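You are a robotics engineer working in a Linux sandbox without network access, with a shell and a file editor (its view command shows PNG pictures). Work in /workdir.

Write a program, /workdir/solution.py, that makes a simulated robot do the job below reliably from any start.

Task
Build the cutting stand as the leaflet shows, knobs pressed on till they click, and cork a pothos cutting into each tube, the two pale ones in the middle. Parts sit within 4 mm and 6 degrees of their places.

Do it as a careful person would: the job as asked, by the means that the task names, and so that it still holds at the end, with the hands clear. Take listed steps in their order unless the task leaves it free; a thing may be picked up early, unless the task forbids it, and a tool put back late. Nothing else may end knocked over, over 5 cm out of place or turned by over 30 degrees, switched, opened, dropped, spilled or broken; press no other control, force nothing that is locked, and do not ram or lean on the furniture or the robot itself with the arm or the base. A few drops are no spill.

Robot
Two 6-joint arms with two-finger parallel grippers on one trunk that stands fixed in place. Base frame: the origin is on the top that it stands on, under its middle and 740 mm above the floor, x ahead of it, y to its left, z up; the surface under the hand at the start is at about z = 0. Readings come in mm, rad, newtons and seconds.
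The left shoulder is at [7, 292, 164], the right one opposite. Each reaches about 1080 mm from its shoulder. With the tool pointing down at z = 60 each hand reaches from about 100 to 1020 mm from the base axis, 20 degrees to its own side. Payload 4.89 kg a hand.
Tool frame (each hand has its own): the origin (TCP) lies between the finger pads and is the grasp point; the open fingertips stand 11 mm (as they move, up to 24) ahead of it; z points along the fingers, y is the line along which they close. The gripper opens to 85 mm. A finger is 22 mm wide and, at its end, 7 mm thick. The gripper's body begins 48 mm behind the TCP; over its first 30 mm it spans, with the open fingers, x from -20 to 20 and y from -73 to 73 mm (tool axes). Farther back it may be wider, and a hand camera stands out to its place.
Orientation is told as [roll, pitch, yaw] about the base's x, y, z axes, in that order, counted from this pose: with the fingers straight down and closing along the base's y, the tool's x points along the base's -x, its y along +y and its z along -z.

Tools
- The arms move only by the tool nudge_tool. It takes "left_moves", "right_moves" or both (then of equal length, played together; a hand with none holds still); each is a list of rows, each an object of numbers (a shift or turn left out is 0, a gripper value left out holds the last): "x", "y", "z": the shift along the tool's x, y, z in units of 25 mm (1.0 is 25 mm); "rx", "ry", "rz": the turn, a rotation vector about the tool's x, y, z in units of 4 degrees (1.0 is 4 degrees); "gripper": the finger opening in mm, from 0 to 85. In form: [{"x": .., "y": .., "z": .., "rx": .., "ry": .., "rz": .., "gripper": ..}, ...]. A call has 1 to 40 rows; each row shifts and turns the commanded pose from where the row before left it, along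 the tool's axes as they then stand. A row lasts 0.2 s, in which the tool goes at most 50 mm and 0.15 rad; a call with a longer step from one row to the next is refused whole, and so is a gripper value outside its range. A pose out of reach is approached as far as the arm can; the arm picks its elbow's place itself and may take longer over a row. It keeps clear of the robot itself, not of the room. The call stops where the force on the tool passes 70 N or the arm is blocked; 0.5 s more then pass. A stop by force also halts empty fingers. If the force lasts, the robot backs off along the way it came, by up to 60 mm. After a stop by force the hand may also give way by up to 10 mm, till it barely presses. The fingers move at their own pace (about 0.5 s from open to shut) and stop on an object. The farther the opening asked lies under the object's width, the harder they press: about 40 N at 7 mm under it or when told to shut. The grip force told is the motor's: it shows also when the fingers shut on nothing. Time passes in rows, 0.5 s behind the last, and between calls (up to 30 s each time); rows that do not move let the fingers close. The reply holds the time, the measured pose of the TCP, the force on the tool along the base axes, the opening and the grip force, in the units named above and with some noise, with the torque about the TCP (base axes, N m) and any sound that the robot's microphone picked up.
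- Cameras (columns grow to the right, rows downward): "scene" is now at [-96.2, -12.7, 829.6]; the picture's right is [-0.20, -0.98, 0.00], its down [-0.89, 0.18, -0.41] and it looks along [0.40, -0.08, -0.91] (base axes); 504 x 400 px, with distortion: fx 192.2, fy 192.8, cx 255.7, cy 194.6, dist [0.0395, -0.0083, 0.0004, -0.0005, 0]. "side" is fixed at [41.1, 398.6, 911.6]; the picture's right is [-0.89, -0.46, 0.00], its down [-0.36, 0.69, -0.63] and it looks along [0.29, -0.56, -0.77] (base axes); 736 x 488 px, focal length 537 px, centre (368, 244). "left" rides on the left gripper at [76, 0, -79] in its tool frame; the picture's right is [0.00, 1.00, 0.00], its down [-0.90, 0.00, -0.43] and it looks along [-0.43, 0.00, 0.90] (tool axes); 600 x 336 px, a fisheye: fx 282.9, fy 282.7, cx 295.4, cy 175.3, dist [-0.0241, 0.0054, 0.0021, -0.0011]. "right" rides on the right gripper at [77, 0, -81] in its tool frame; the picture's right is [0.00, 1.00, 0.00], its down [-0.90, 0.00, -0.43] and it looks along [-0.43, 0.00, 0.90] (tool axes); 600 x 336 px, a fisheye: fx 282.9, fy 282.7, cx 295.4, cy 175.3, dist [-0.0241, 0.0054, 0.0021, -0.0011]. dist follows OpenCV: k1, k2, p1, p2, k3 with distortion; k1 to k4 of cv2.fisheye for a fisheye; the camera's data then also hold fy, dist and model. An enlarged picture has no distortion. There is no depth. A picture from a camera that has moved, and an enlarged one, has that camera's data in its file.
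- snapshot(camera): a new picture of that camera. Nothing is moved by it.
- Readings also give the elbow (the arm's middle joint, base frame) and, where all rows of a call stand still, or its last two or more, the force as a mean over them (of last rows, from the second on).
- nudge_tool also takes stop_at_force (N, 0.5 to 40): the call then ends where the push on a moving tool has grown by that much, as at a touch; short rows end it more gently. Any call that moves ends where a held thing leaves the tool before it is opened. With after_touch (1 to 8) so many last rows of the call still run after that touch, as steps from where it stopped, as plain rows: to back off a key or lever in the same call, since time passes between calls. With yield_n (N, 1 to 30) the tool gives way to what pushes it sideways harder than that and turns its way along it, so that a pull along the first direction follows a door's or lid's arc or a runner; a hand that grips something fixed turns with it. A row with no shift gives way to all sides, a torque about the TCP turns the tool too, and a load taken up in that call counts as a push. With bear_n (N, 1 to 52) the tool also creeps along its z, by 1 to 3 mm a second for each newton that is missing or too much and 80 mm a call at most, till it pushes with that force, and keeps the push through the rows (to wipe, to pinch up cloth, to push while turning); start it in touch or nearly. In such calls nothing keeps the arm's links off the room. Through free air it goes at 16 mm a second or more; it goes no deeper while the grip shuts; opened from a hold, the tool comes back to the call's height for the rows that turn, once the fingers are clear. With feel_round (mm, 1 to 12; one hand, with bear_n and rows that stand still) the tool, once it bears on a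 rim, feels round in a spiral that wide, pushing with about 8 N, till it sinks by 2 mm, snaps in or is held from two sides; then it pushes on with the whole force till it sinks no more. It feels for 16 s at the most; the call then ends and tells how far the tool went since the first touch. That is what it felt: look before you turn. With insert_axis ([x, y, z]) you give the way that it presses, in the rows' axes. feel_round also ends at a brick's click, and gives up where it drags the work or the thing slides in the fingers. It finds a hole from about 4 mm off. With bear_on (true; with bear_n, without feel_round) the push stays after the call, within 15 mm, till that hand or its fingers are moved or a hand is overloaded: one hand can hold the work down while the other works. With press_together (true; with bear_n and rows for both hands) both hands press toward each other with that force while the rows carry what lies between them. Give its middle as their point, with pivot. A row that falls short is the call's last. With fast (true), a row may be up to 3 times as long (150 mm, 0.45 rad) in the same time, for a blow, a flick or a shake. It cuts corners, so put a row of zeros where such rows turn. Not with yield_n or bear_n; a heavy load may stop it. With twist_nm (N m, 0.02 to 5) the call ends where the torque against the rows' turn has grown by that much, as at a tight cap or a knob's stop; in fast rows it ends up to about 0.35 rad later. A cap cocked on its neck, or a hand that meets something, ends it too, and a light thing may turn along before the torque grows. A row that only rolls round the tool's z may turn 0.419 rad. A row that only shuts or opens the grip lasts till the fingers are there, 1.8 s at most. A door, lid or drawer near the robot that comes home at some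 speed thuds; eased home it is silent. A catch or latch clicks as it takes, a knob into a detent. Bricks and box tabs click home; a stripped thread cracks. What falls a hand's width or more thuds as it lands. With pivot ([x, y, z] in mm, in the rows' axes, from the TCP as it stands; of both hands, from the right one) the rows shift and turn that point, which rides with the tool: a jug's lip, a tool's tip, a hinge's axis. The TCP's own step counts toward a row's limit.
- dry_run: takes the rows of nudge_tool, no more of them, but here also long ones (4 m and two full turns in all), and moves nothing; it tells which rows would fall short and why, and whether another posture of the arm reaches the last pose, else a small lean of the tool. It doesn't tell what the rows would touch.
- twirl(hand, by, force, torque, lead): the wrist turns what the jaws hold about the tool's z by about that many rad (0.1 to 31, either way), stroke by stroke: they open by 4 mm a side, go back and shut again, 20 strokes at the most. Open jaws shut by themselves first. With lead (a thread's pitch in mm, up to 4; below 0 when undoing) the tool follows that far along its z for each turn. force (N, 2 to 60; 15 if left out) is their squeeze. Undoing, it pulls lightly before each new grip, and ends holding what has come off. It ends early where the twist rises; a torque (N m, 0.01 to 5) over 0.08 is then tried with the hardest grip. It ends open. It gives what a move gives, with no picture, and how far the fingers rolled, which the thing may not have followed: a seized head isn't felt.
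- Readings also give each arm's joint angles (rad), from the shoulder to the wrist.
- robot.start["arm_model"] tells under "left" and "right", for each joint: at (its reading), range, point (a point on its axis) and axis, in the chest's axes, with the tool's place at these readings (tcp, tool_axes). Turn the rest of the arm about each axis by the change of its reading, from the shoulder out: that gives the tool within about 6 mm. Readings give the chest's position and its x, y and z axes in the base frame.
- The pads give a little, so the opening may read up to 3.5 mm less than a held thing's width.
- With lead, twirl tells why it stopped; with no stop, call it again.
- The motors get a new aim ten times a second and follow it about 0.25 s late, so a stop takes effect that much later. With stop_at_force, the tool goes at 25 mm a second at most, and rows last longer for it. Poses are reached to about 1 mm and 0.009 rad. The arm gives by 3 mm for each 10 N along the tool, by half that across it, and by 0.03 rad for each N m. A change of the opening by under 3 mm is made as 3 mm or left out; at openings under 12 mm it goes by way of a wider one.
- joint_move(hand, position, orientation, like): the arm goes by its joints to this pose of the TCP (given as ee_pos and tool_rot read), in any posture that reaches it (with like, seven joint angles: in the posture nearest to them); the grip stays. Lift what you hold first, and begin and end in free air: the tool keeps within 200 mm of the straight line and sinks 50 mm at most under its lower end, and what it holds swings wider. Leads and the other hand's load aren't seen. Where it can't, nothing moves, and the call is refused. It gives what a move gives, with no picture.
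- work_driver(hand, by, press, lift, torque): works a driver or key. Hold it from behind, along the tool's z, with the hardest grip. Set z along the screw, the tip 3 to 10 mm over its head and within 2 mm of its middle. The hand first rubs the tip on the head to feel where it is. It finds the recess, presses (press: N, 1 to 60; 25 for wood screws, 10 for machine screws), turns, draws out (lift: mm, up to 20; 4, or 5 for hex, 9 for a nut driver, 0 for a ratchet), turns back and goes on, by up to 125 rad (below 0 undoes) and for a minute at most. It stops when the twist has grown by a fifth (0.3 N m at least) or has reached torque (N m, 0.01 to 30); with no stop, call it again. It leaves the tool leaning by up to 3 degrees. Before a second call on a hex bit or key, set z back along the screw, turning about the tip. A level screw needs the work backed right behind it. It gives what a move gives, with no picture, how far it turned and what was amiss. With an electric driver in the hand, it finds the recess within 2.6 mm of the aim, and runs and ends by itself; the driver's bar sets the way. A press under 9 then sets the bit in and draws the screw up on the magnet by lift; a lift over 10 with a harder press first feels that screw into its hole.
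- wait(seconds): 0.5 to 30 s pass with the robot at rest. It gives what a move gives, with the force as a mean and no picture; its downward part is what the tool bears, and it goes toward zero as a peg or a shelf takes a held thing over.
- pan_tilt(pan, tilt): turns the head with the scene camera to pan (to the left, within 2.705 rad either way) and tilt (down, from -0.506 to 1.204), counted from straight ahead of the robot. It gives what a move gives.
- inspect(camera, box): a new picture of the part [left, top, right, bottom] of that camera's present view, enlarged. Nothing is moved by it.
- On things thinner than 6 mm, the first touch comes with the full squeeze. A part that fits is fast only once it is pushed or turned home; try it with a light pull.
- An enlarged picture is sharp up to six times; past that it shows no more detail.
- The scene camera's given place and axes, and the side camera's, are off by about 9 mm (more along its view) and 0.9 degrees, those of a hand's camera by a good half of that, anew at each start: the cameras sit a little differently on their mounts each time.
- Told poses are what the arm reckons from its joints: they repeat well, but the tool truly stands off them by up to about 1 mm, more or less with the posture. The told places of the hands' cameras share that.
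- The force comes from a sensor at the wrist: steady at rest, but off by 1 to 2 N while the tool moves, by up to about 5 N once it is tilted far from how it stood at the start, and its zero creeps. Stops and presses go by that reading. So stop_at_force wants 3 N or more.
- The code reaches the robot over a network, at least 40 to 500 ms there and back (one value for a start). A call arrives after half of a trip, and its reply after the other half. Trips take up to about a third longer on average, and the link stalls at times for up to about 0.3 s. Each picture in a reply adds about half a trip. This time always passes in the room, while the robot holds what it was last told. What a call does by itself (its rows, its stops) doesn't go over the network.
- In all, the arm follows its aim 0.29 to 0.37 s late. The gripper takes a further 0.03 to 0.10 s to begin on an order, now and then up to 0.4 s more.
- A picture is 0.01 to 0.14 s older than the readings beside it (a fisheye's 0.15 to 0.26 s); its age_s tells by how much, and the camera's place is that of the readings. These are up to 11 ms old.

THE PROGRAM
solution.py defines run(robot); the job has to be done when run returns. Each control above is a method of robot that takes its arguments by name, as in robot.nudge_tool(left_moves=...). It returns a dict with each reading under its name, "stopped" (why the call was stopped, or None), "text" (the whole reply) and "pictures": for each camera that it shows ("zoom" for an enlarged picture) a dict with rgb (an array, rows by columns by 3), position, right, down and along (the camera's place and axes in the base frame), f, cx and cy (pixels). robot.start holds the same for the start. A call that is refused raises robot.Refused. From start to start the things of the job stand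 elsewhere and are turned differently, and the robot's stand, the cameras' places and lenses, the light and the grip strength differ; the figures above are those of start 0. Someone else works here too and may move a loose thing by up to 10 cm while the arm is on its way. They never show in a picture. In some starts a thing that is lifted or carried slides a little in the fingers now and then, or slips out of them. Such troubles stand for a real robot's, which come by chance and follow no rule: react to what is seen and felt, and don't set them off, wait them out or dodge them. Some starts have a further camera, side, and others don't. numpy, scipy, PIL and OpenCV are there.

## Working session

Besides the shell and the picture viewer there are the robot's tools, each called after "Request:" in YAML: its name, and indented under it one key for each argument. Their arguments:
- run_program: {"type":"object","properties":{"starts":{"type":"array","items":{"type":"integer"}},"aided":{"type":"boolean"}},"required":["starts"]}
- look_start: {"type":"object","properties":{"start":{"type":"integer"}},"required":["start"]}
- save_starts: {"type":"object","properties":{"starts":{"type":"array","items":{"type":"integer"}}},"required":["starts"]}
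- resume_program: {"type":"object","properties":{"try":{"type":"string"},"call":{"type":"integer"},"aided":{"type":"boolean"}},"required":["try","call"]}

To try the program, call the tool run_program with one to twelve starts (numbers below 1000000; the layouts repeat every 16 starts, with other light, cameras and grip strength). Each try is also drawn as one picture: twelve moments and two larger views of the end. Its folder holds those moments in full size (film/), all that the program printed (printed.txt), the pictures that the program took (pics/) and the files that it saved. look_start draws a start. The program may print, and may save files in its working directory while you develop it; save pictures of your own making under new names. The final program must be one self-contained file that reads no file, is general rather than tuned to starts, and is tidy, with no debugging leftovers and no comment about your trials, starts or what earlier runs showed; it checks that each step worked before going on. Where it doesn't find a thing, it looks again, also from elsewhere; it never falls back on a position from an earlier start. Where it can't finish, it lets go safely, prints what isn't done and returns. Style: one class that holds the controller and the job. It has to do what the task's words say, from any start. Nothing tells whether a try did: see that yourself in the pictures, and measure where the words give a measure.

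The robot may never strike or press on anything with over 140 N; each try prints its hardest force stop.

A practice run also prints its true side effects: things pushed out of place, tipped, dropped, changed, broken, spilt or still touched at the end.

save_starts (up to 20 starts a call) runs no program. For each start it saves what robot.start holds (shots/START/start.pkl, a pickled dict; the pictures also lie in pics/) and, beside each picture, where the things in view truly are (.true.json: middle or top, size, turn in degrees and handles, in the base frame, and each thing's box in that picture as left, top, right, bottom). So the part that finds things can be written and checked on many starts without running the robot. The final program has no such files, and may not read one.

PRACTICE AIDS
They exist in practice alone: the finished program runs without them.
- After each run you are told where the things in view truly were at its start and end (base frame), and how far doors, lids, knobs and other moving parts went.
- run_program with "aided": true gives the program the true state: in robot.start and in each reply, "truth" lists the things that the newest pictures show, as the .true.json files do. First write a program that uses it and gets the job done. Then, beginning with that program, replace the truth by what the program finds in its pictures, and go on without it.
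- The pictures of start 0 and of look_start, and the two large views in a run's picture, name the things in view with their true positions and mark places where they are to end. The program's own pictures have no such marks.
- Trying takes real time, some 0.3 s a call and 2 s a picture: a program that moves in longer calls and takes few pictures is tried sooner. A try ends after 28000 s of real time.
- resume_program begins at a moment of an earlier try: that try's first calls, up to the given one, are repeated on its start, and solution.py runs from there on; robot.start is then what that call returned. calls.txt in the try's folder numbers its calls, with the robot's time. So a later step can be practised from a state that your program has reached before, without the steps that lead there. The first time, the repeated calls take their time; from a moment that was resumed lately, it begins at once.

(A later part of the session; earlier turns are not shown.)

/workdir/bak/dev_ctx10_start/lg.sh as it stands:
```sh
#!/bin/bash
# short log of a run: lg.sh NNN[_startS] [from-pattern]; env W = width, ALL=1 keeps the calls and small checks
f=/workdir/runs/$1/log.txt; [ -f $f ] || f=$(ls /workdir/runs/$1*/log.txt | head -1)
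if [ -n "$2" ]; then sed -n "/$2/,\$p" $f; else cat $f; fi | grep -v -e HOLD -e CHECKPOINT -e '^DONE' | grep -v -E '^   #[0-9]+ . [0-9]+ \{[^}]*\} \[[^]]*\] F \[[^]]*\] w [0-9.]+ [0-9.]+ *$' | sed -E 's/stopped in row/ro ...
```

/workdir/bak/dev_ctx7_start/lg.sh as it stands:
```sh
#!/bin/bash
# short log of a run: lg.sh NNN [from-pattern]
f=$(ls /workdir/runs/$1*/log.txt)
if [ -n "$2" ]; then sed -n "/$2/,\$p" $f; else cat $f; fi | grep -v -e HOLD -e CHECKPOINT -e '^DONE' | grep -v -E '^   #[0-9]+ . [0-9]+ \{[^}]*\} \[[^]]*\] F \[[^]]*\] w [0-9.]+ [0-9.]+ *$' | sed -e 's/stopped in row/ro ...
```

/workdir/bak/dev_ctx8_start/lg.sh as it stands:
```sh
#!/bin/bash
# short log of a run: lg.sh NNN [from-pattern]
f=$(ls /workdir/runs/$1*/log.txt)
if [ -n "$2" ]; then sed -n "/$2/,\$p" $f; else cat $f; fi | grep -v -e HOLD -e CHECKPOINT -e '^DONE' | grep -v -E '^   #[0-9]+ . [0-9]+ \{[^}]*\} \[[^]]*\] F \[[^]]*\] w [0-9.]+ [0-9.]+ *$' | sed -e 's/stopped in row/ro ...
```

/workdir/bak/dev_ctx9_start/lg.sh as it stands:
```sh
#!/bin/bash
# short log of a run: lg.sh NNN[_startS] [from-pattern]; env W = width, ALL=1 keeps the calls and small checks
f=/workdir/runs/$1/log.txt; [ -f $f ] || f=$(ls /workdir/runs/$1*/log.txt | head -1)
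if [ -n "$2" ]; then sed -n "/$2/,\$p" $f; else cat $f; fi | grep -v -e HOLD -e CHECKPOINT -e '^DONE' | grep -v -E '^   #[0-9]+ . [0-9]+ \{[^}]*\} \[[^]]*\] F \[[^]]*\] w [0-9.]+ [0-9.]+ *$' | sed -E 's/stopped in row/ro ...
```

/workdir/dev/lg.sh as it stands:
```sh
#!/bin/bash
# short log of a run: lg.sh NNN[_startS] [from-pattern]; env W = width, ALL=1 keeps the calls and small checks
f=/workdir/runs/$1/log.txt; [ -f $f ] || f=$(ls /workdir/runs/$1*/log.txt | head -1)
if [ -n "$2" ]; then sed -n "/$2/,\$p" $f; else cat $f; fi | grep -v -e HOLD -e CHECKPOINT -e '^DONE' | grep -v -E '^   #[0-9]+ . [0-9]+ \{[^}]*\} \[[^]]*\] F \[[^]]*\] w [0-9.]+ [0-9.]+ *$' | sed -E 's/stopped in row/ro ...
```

```bash
cd /workdir && W=170 dev/lg.sh 046_start51 "STEP 0" | head -150
```

```text
STEP 0
 examine upright 8 (498.3 45.5 9.0|z -0.06 1.00 0.00) 0.91 [0.2 0.2]
 reach upright 8 left w 36 58 tilt 60 (493.3 122.4 28.1|z 0.03 -0.50 -0.87) score 3.05 [ 0. 0. 60.]
 bias [-0.1 -0.1 -0.3]
 follow plinth 2 (350.5 18.1 0.0|z 0.00 0.00 1.00) 0.85 [0.5 0. ]
 see hold 3 0.78 [-0.1 0.1 0.1 -1.7 -0.7 -1. ] [(0.78, 2), (0.45, 6), (0.5, 7), (0.4, 28), (0.29, 27), (0.32, 48), (0.23, 42), (0.28, 63), (0.24, 51), (0.2, 79), (0.2, 70
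 bias [0.1 0.5 0.1]
 seated upright 8 1 0.88 [ 0.3 0.5 -0.6 -0.5 -0.4 -0. ]
STEP 1
 examine upright 9 (480.4 -46.7 9.0|z -0.05 -1.00 0.00) 0.71 [0.8 0.2]
ASIDE upright 9 1.63
 reach upright 9 right w 36 58 tilt 90 (477.7 -98.6 25.6|z -0.00 0.00 -1.00) score 1.63 [ 0. 0. 60.]
 set down upright 9 (450.0 220.0 9.0|z -0.00 -1.00 0.00)
 examine upright 9 (447.4 219.7 9.0|z -0.00 -1.00 0.00) 0.98 [2.6 0. ]
 reach upright 9 right w 36 58 tilt 60 (447.4 156.7 28.1|z 0.00 0.50 -0.87) score 3.66 [ 0. 0. 60.]
 follow plinth 2 (350.9 18.4 0.0|z 0.00 0.00 1.00) 0.83 [0.4 0.2]
 bias [0. 0. 0.]
 follow plinth 2 (351.2 18.4 0.0|z 0.00 0.00 1.00) 0.84 [0.3 0. ]
 see hold 3 0.51 [ 0.8 -1.1 3.9 0.2 -0.2 -0.1] [(0.51, 0), (0.41, 14), (0.42, 15), (0.38, 28), (0.31, 26), (0.26, 46), (0.25, 39), (0.23, 64), (0.22, 59), (0.14, 78), (0.
 bias [ 0. -0.7 0.4]
 follow plinth 2 (351.1 18.6 0.0|z 0.00 0.00 1.00) 0.84 [0.2 0. ]
 see hold 2 0.56 [-1.3 -0. 1.1 0.4 -1.4 0.5] [(0.56, 2), (0.52, 14), (0.39, 12), (0.36, 29), (0.35, 25), (0.25, 50), (0.2, 43), (0.36, 64), (0.19, 63), (0.24, 78), (0.24,
 bias [0.1 0.8 0.1]
 seated upright 9 1 0.88 [-0.5 -0.2 -0.4 0.1 -0.2 0.2]
 examine rail 7 (231.0 26.1 0.0|z 0.00 0.00 1.00) 1.0 [0.6 0.1]
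 reach rail 7 left w 46 68 tilt 0 (231.0 26.1 24.3|z 0.00 0.00 -1.00) score 3.88 [ 0. 0. 60.]
 bias [ 0.7 -1.6 1.6]
 seated rail 7 1 0.65 [ 0.4 0.1 0.7 0. 0.1 -0.1]
 examine knob 11 (131.0 159.6 -0.0|z 0.00 0.00 1.00) 0.78 [0.3 0.1]
 #215 l 12 {} [294.8, -26.6, 184.6] F [0.2, 0.2, -0.5] w 14.5 0.0 heard: thud / row 8 (left hand): the held thing left the tool; 
 not brought row 8 (left hand): the held thing left the tool; [136. 2.]
 FORGET knob 11 [295. -27. 0.]
 search knob [284. -49. 18.]
 discover knob [(0.0, '(323.0 -214.9 0.0|z 0.00 0.00 1.00)')]
 search knob [436. -68. 18.]
 discover knob [(0.61, '(527.7 78.4 0.0|z 0.00 0.00 1.00)'), (0.17, '(516.2 63.1 28.0|z 0.00 0.00 1.00)'), (0.16, '(515.6 100.9 28.0|z 0.00 0.00 1.00)'), (0.14, '(537.8 7
 examine knob 10 (178.4 342.7 -0.0|z 0.00 0.00 1.00) 0.89 [0.3 0.1]
 follow plinth 2 (350.5 18.5 0.0|z 0.00 0.00 1.00) 0.64 [0.6 0. ]
 bias [-1. -0.2 0.2]
 examine knob 21 (527.0 89.1 11.5|z 0.00 -1.00 -0.00) 0.82 [ 15.7 119.8]
ASIDE knob 21 None
RAKE knob 21 0.62 [-27. -47. 0.] [ -7. 7. -11.]
 examine knob 21 (517.8 43.9 -0.7|z 0.00 0.00 1.00) 0.47 [ 19.9 119.7]
 grasp failed
 examine knob 21 (527.7 36.1 10.8|z -0.83 0.55 0.00) 0.81 [ 17. 156.5]
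 bias [-0.9 0.2 0.4]
 follow plinth 2 (350.8 18.3 0.0|z 0.00 0.00 1.00) 0.86 [0.1 0.6]
 see hold 3 0.6 [ 0. 0.2 -1.4 0. 0.3 -0.1] [(0.6, 0), (0.45, 14), (0.54, 14), (0.48, 27), (0.65, 27), (0.42, 44), (0.44, 44), (0.36, 62), (0.42, 60), (0.62, 82), (0.75, 7
 bias [0.3 0.2 0.8]
 follow plinth 2 (350.7 18.5 0.0|z 0.00 0.00 1.00) 0.76 [0.1 0.1]
 see hold 3 0.71 [ -4.8 -0.4 0.3 -0.2 -12.9 0.2] [(0.55, 0), (0.71, 13), (0.56, 13), (0.45, 27), (0.41, 27), (0.42, 44), (0.33, 44), (0.35, 60), (0.43, 62), (0.62, 83), (
 bias [-0.5 0. 1.1]
 follow plinth 2 (350.9 18.6 0.0|z 0.00 0.00 1.00) 0.75 [0.2 0. ]
 set down knob 21 (240.0 -80.0 0.0|z 0.00 0.00 1.00)
 examine knob 21 (239.5 -80.9 23.0|z 0.00 -0.00 -1.00) 0.67 [ 23. 180.]
ASIDE knob 21 0.41
 set down knob 21 (210.0 -20.0 20.0|z 0.71 -0.71 0.00)
 examine knob 21 (224.8 -37.8 14.6|z -0.88 -0.48 -0.00) 0.35 [ 23.8 112.8]
 follow plinth 2 (350.7 17.9 0.0|z 0.00 0.00 1.00) 0.82 [0.8 0.1]
 bias [-0.5 -0.7 -0.7]
 no click
 examine knob 21 (326.2 173.2 128.0|z 0.00 0.00 1.00) 0.54 [ 4.4 70.5]
 bias [ 0.2 0.2 -0. ]
 no click
 bias [0.4 0.4 0. ]
 bias [0.4 0.5 0. ]
 bias [-0.1 1. -0.6]
 bias [ 0.3 0.1 -0.1]
STEP 9
 examine c13 (120.2 -80.3 13.9|z 0.01 -0.99 0.14) 0.95 [3.1 1.2]
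 reach c13 left w 27 49 tilt 62 (120.3 -92.7 27.6|z -0.00 0.34 -0.94) score 3.88 [ 0. 0. 60.]
 see hold 3 0.79 [-0.1 0.1 0.2 -0. -0.2 0. ] [(0.79, 0), (0.32, 10), (0.55, 8), (0.01, 28), (0.01, 28), (0.01, 44), (0.01, 44), (0.01, 60), (0.01, 60), (0.0, 78), (0.01, 
 bias [-0.3 0.2 -0.6]
 heights [(0.62, 0), (0.34, 10), (0.38, 10)]
 seated c13 1 0.85 [0.1 0.1 0.4 0. 0. 0. ]
STEP 10
 examine c12 (421.2 -344.9 12.1|z -0.83 -0.55 0.10) 0.9 [1.3 0.7]
 reach c12 right w 27 49 tilt 68 (410.9 -351.7 28.1|z 0.23 0.15 -0.96) score 3.37 [ 0. 0. 60.]
 follow plinth 2 (350.8 18.4 0.0|z 0.00 0.00 1.00) 0.6 [0.5 0.1]
 see hold 3 0.8 [ 0.4 -0.6 -1. 0.3 0.6 -0.8] [(0.8, 1), (0.52, 8), (0.7, 9), (0.03, 28), (0.02, 28), (0.01, 44), (0.48, 45), (0.01, 60), (0.14, 60), (0.06, 78), (0.11, 78
 bias [0. 0. 0.]
 heights [(0.62, 0), (0.57, 1), (0.0, 13)]
 seated c12 1 0.86 [0. 0.2 0.4 0. 0. 0. ]
STEP 11
 heights [(0.44, -2), (0.14, 6), (0.1, 13)]
 examine c15 (317.6 -221.6 102.0|z 0.00 -0.01 1.00) 0.84 [ 0.2 85.7]
 reach c15 right w 27 49 tilt 68 (332.6 -227.7 122.9|z -0.86 0.34 -0.37) score 0.78 [ 0. -1. 106.]
 see hold 3 0.79 [-0. -0.6 -0.1 0.2 -0.3 0.6] [(0.79, 1), (0.75, 6), (0.29, 10), (0.01, 28), (0.03, 24), (0.0, 44), (0.01, 44), (0.0, 60), (0.02, 60), (0.01, 78), (0.01, 
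 bias [-0. 0.6 0.7]
 heights [(0.68, 0), (0.59, 4), (0.26, 12)]
 seated c15 1 0.0 [-0.5 -0.5 -0.2 0. 0. 0. ]
 heights [(0.7, 0), (0.69, 0), (0.17, 12)]
 seated c15 3 0.87 [-0.4 -0.6 0.1 0. 0. 0. ]
STEP 12
 examine c14 (117.3 -240.4 13.0|z -0.96 -0.23 0.14) 0.96 [0.8 0.2]
 reach c14 left w 27 49 tilt 68 (106.4 -243.1 27.0|z 0.24 0.06 -0.97) score 2.61 [ 0. 0. 60.]
 see hold 3 0.82 [ 0.1 -0.2 -0.3 0.1 0.4 -0.3] [(0.82, 1), (0.23, 12), (0.71, 8), (0.01, 28), (0.08, 28), (0.03, 44), (0.14, 44), (0.01, 60), (0.14, 60), (0.01, 82), (0.0
 bias [-0.1 -0.8 0.2]
 heights [(0.6, 1), (0.57, 1), (0.0, 13)]
 seated c14 1 0.82 [0.6 0.3 0.6 0. 0. 0. ]
 heights [(0.84, 0), (0.83, 1), (0.26, 11)]
 seated c13 3 0.85 [ 0.4 -0.6 -0.5 0. 0. 0. ]
 heights [(0.71, 0), (0.69, 1), (0.17, 11)]
 seated c12 3 0.75 [-0.4 -0.1 -0.5 0. 0. 0. ]
 heights [(0.59, 0), (0.48, 2), (0.21, 12)]
 seated c15 3 0.7 [-0.2 -0.5 -0. 0. 0. 0. ]
 heights [(0.7, 0), (0.61, 1), (0.26, 11)]
 seated c14 3 0.79 [-0.2 -0. 0. 0. 0. 0. ]
real 2047
```

```bash
cd /workdir && W=190 dev/lg.sh 046_start57 | grep -v "heights\|bias" | cut -c1-190 | head -110
```

```text
 holder first (331.0 -265.0 0.0|z 0.00 0.00 1.00)
 discover upright [(0.91, '(431.0 -51.7 9.0|z -0.00 -1.00 0.00)'), (0.83, '(439.4 44.9 9.0|z 0.04 1.00 0.00)'), (0.4, '(684.8 196.3 9.0|z 0.98 -0.21 0.00)'), (0.21, '(387.3 -414.1 18.0|z 0.0
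 discover knob [(0.8, '(95.0 -107.8 0.0|z 0.00 0.00 1.00)'), (0.78, '(97.0 224.3 0.0|z 0.00 0.00 1.00)'), (0.19, '(272.5 -261.6 0.0|z 0.00 0.00 1.00)')]
 discover c[(0.93, '(397.0 -342.2 13.9|z -0.97 0.21 0.12)'), (0.87, '(291.8 -381.9 14.5|z 0.99 -0.07 0.15)'), (0.78, '(280.2 -257.5 102.0|z 0.01 -0.00 1.00)')]
 search c[-89. 329. 18.]
 discover c[]
 search c[ -92. -485. 18.]
 discover c[]
 search c[ 643. -574. 18.]
 discover c[]
 search c[612. 245. 18.]
 discover c[]
 search c[ -84. -380. 18.]
 discover c[]
 search c[-68. -10. 18.]
 discover c[]
 search c[ 344. -367. 18.]
 discover c[]
 search c[-58. 486. 18.]
 discover c[]
 * holder 0 (316.6 -257.8 0.0|z 0.00 0.00 1.00) 
 * rack 1 (328.2 236.7 0.0|z 0.00 0.00 1.00) 
 * plinth 2 (327.3 -16.4 0.0|z 0.00 0.00 1.00) 
 * rail 7 (180.4 -23.0 0.0|z 0.00 0.00 1.00) 
 * upright 8 (431.0 -51.7 9.0|z -0.00 -1.00 0.00) 
 * upright 9 (439.4 44.9 9.0|z 0.04 1.00 0.00) 
 * knob 10 (95.0 -107.8 0.0|z 0.00 0.00 1.00) 
 * knob 11 (97.0 224.3 0.0|z 0.00 0.00 1.00) 
 * c12 pale (397.0 -342.2 13.9|z -0.97 0.21 0.12) 
 * c13 dark (291.8 -381.9 14.5|z 0.99 -0.07 0.15) 
 * c14 pale (280.2 -257.5 102.0|z 0.01 -0.00 1.00) holder 0
STEP 0
 examine upright 8 (430.4 -52.1 9.0|z -0.01 -1.00 0.00) 0.95 [0.7 0.2]
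 reach upright 8 left w 36 58 tilt 60 (429.9 -115.1 28.1|z 0.00 0.50 -0.87) score 2.9 [ 0. 0. 60.]
 seated upright 8 1 0.88 [-0. 1.5 -0.1 -2. -0.3 -0.2]
STEP 1
 examine upright 9 (439.5 44.4 9.0|z 0.04 1.00 0.00) 0.91 [0.5 0.3]
ASIDE upright 9 1.29
 reach upright 9 left w 36 58 tilt 72 (441.7 102.5 28.0|z -0.01 -0.31 -0.95) score 1.29 [ 0. 0. 60.]
 set down upright 9 (480.0 280.0 9.0|z -0.71 0.71 0.00)
 examine upright 9 (481.4 280.6 9.0|z -0.71 0.71 0.00) 1.0 [1.5 0. ]
 reach upright 9 right w 36 58 tilt 60 (436.8 325.2 28.1|z 0.35 -0.35 -0.87) score 3.13 [ 0. 0. 60.]
 #152 r 34 {} [453.5, 307.6, 216.7] F [-0.1, 0.6, -1.5] w 27.9 0.0 heard: thud / row 5 (right hand): the held thing left the tool; 
 not brought row 5 (right hand): the held thing left the tool; [488. 163.]
 FORGET upright 9 [454. 308. 0.]
 search upright [452. 310. 18.]
 discover upright [(0.77, '(481.6 296.2 9.0|z -0.71 0.70 0.00)'), (0.28, '(628.5 192.0 46.0|z 0.63 -0.78 0.00)'), (0.25, '(325.5 146.1 46.0|z -0.07 -1.00 0.00)'), (0.24, '(333.2 395.0 18.0|z
 examine upright 18 (481.2 295.5 9.0|z -0.71 0.71 0.00) 0.81 [0.8 0.4]
ASIDE upright 18 1.7
 reach upright 18 left w 36 58 tilt 72 (440.1 336.7 28.0|z 0.22 -0.22 -0.95) score 1.7 [ 0. 0. 60.]
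 set down upright 18 (480.0 280.0 9.0|z -0.71 0.71 0.00)
 examine upright 18 (480.4 280.2 9.0|z -0.71 0.71 0.00) 0.99 [0.4 0.2]
 reach upright 18 right w 36 58 tilt 60 (435.7 324.6 28.1|z 0.35 -0.35 -0.87) score 3.16 [ 0. 0. 60.]
 seated upright 18 1 0.81 [ 0.4 -0.4 0.1 0.2 -0.2 -0.1]
 examine rail 7 (179.8 -23.1 0.0|z 0.00 0.00 1.00) 1.0 [0.7 0. ]
 reach rail 7 left w 46 68 tilt 0 (179.8 -23.1 24.3|z 0.00 0.00 -1.00) score 4.0 [ 0. 0. 60.]
 seated rail 7 1 0.9 [-0.2 -0.4 0.3 -0.3 -0.2 0. ]
 examine knob 10 (95.4 -108.0 -0.0|z 0.00 0.00 1.00) 0.8 [0.4 0. ]
 examine knob 11 (97.4 224.2 -0.0|z 0.00 0.00 1.00) 0.77 [0.4 0.1]
 #277 l 5 {} [411.3, 225.5, 208.3] F [-0.4, -0.1, -0.4] w 20.3 0.1 row 5 (left hand): the held thing left the tool; 
 SLIP tube 3
 #289 l 5 {} [410.8, 224.2, 210.1] F [-0.5, -0.4, -0.5] w 20.3 0.1 row 5 (left hand): the held thing left the tool; 
 SLIP tube 3
STEP 9
 examine c13 (291.6 -381.8 14.5|z 0.99 -0.07 0.15) 0.91 [0.3 0. ]
 reach c13 left w 27 36.0 tilt 68 (302.6 -382.6 28.6|z -0.23 0.02 -0.97) score 2.48 [ 0. 0. 60.]
 see hold 3 0.82 [ 0.3 0.5 -0.7 -0.1 1.9 0.1] [(0.82, 2), (0.01, 14), (0.83, 7), (0.01, 28), (0.01, 28), (0.01, 44), (0.01, 44), (0.01, 60), (0.01, 60), (0.01, 78), (0.03, 78)]
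 seated c13 1 0.81 [ 3.3 0.5 -0.4 0. 0. 0. ]
STEP 10
 examine c12 (396.8 -342.1 13.5|z -0.97 0.22 0.12) 0.94 [0.4 0.2]
 reach c12 left w 27 49 tilt 78 (386.1 -344.7 33.1|z 0.15 0.23 -0.96) score 1.86 [ 0. 0. 60.]
 see hold 3 0.73 [-0.1 0.9 0.6 0.1 -0.6 -0.3] [(0.73, 1), (0.14, 12), (0.74, 6), (0.01, 28), (0.02, 28), (0.01, 44), (0.05, 44), (0.01, 60), (0.09, 60), (0.01, 78), (0.11, 78)]
 seated c12 1 0.72 [ 1.1 0.2 -1.6 0. 0. 0. ]
STEP 11
 examine c14 (280.5 -257.5 102.0|z 0.00 -0.00 1.00) 0.85 [ 0.3 144.6]
 reach c14 right w 27 49 tilt 68 (294.1 -266.3 122.9|z -0.78 0.50 -0.37) score 1.09 [ 0. -1. 106.]
 see hold 3 0.63 [ 0.1 0. 0.2 -0.1 0.1 -0.1] [(0.63, 0), (0.02, 12), (0.14, 12), (0.04, 24), (0.1, 25), (0.01, 44), (0.06, 42), (0.03, 60), (0.0, 60), (0.03, 78), (0.0, 78)]
 seated c14 1 0.0 [-0.2 1.3 0.5 0. 0. 0. ]
 seated c14 3 0.86 [-0.1 1.4 0.4 0. 0. 0. ]
STEP 12
 search c[-89. 329. 18.]
 discover c[]
 search c[ -92. -485. 18.]
 discover c[]
 search c[612. 245. 18.]
 discover c[]
 search c[-76. 24. 18.]
 discover c[]
 search c[ 636. -553. 18.]
 discover c[]
 search c[-63. 491. 18.]
 discover c[]
 search c[ -94. -396. 18.]
 discover c[]
 search c[310. 329. 18.]
 discover c[]
 search c[ 641. -257. 18.]
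 discover c[]
 search c[ 328. -341. 18.]
 discover c[(0.82, '(388.6 -400.2 14.5|z 0.76 -0.64 0.11)')]
 examine c30 (388.9 -400.7 13.9|z 0.75 -0.65 0.10) 0.92 [0.8 0.4]
 reach c30 right w 27 49 tilt 62 (403.3 -407.3 32.1|z -0.44 0.07 -0.90) score 2.9 [ 0. 0. 60.]
 see hold 3 0.52 [-0.1 -0. 0.2 0. 0. -0. ] [(0.52, 0), (0.37, 7), (0.4, 7), (0.01, 28), (0.01, 28), (0.03, 45), (0.01, 44), (0.01, 60), (0.01, 60), (0.0, 78), (0.09, 78)]
 seated c30 1 0.86 [0.1 0. 0.3 0. 0. 0. ]
 seated c13 3 0.88 [1.1 0.7 0.1 0. 0. 0. ]
 seated c12 3 0.67 [ 0.3 0.3 -0.2 0. 0. 0. ]
 seated c14 3 0.73 [-0.6 1.4 -0.2 0. 0. 0. ]
 seated c30 3 0.76 [-0.7 0.2 0.3 0. 0. 0. ]
real 1777
```

```bash
cd /workdir; ls dev; wc -l dev/p*.py
```

```text
audit.py
build.sh
chk.sh
data.py
dbg.py
dropmap.py
ed.py
exp_base.py
fake.py
fmont.py
hist.py
hold.py
lg.sh
lib.py
lint.py
meas.py
mont.py
o1.txt
o2.txt
off.py
offl.py
old
p1_geom.py
p2_vision.py
p3_parts.py
p4_find.py
p5_motion.py
p6_look.py
p7_job.py
p8_run.py
p9_dev.py
pics.py
prep.py
script.py
script_chaos.py
script_full.py
seated.pkl
sim.py
simall.sh
sl.sh
strip.py
survey_run.py
t1.py
t2.py
t3.py
vt.py
world.py
worlds.pkl
   349 dev/p1_geom.py
   353 dev/p2_vision.py
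   216 dev/p3_parts.py
   302 dev/p4_find.py
   197 dev/p5_motion.py
   310 dev/p6_look.py
   648 dev/p7_job.py
     4 dev/p8_run.py
    78 dev/p9_dev.py
     6 dev/pics.py
    14 dev/prep.py
  2477 total
```

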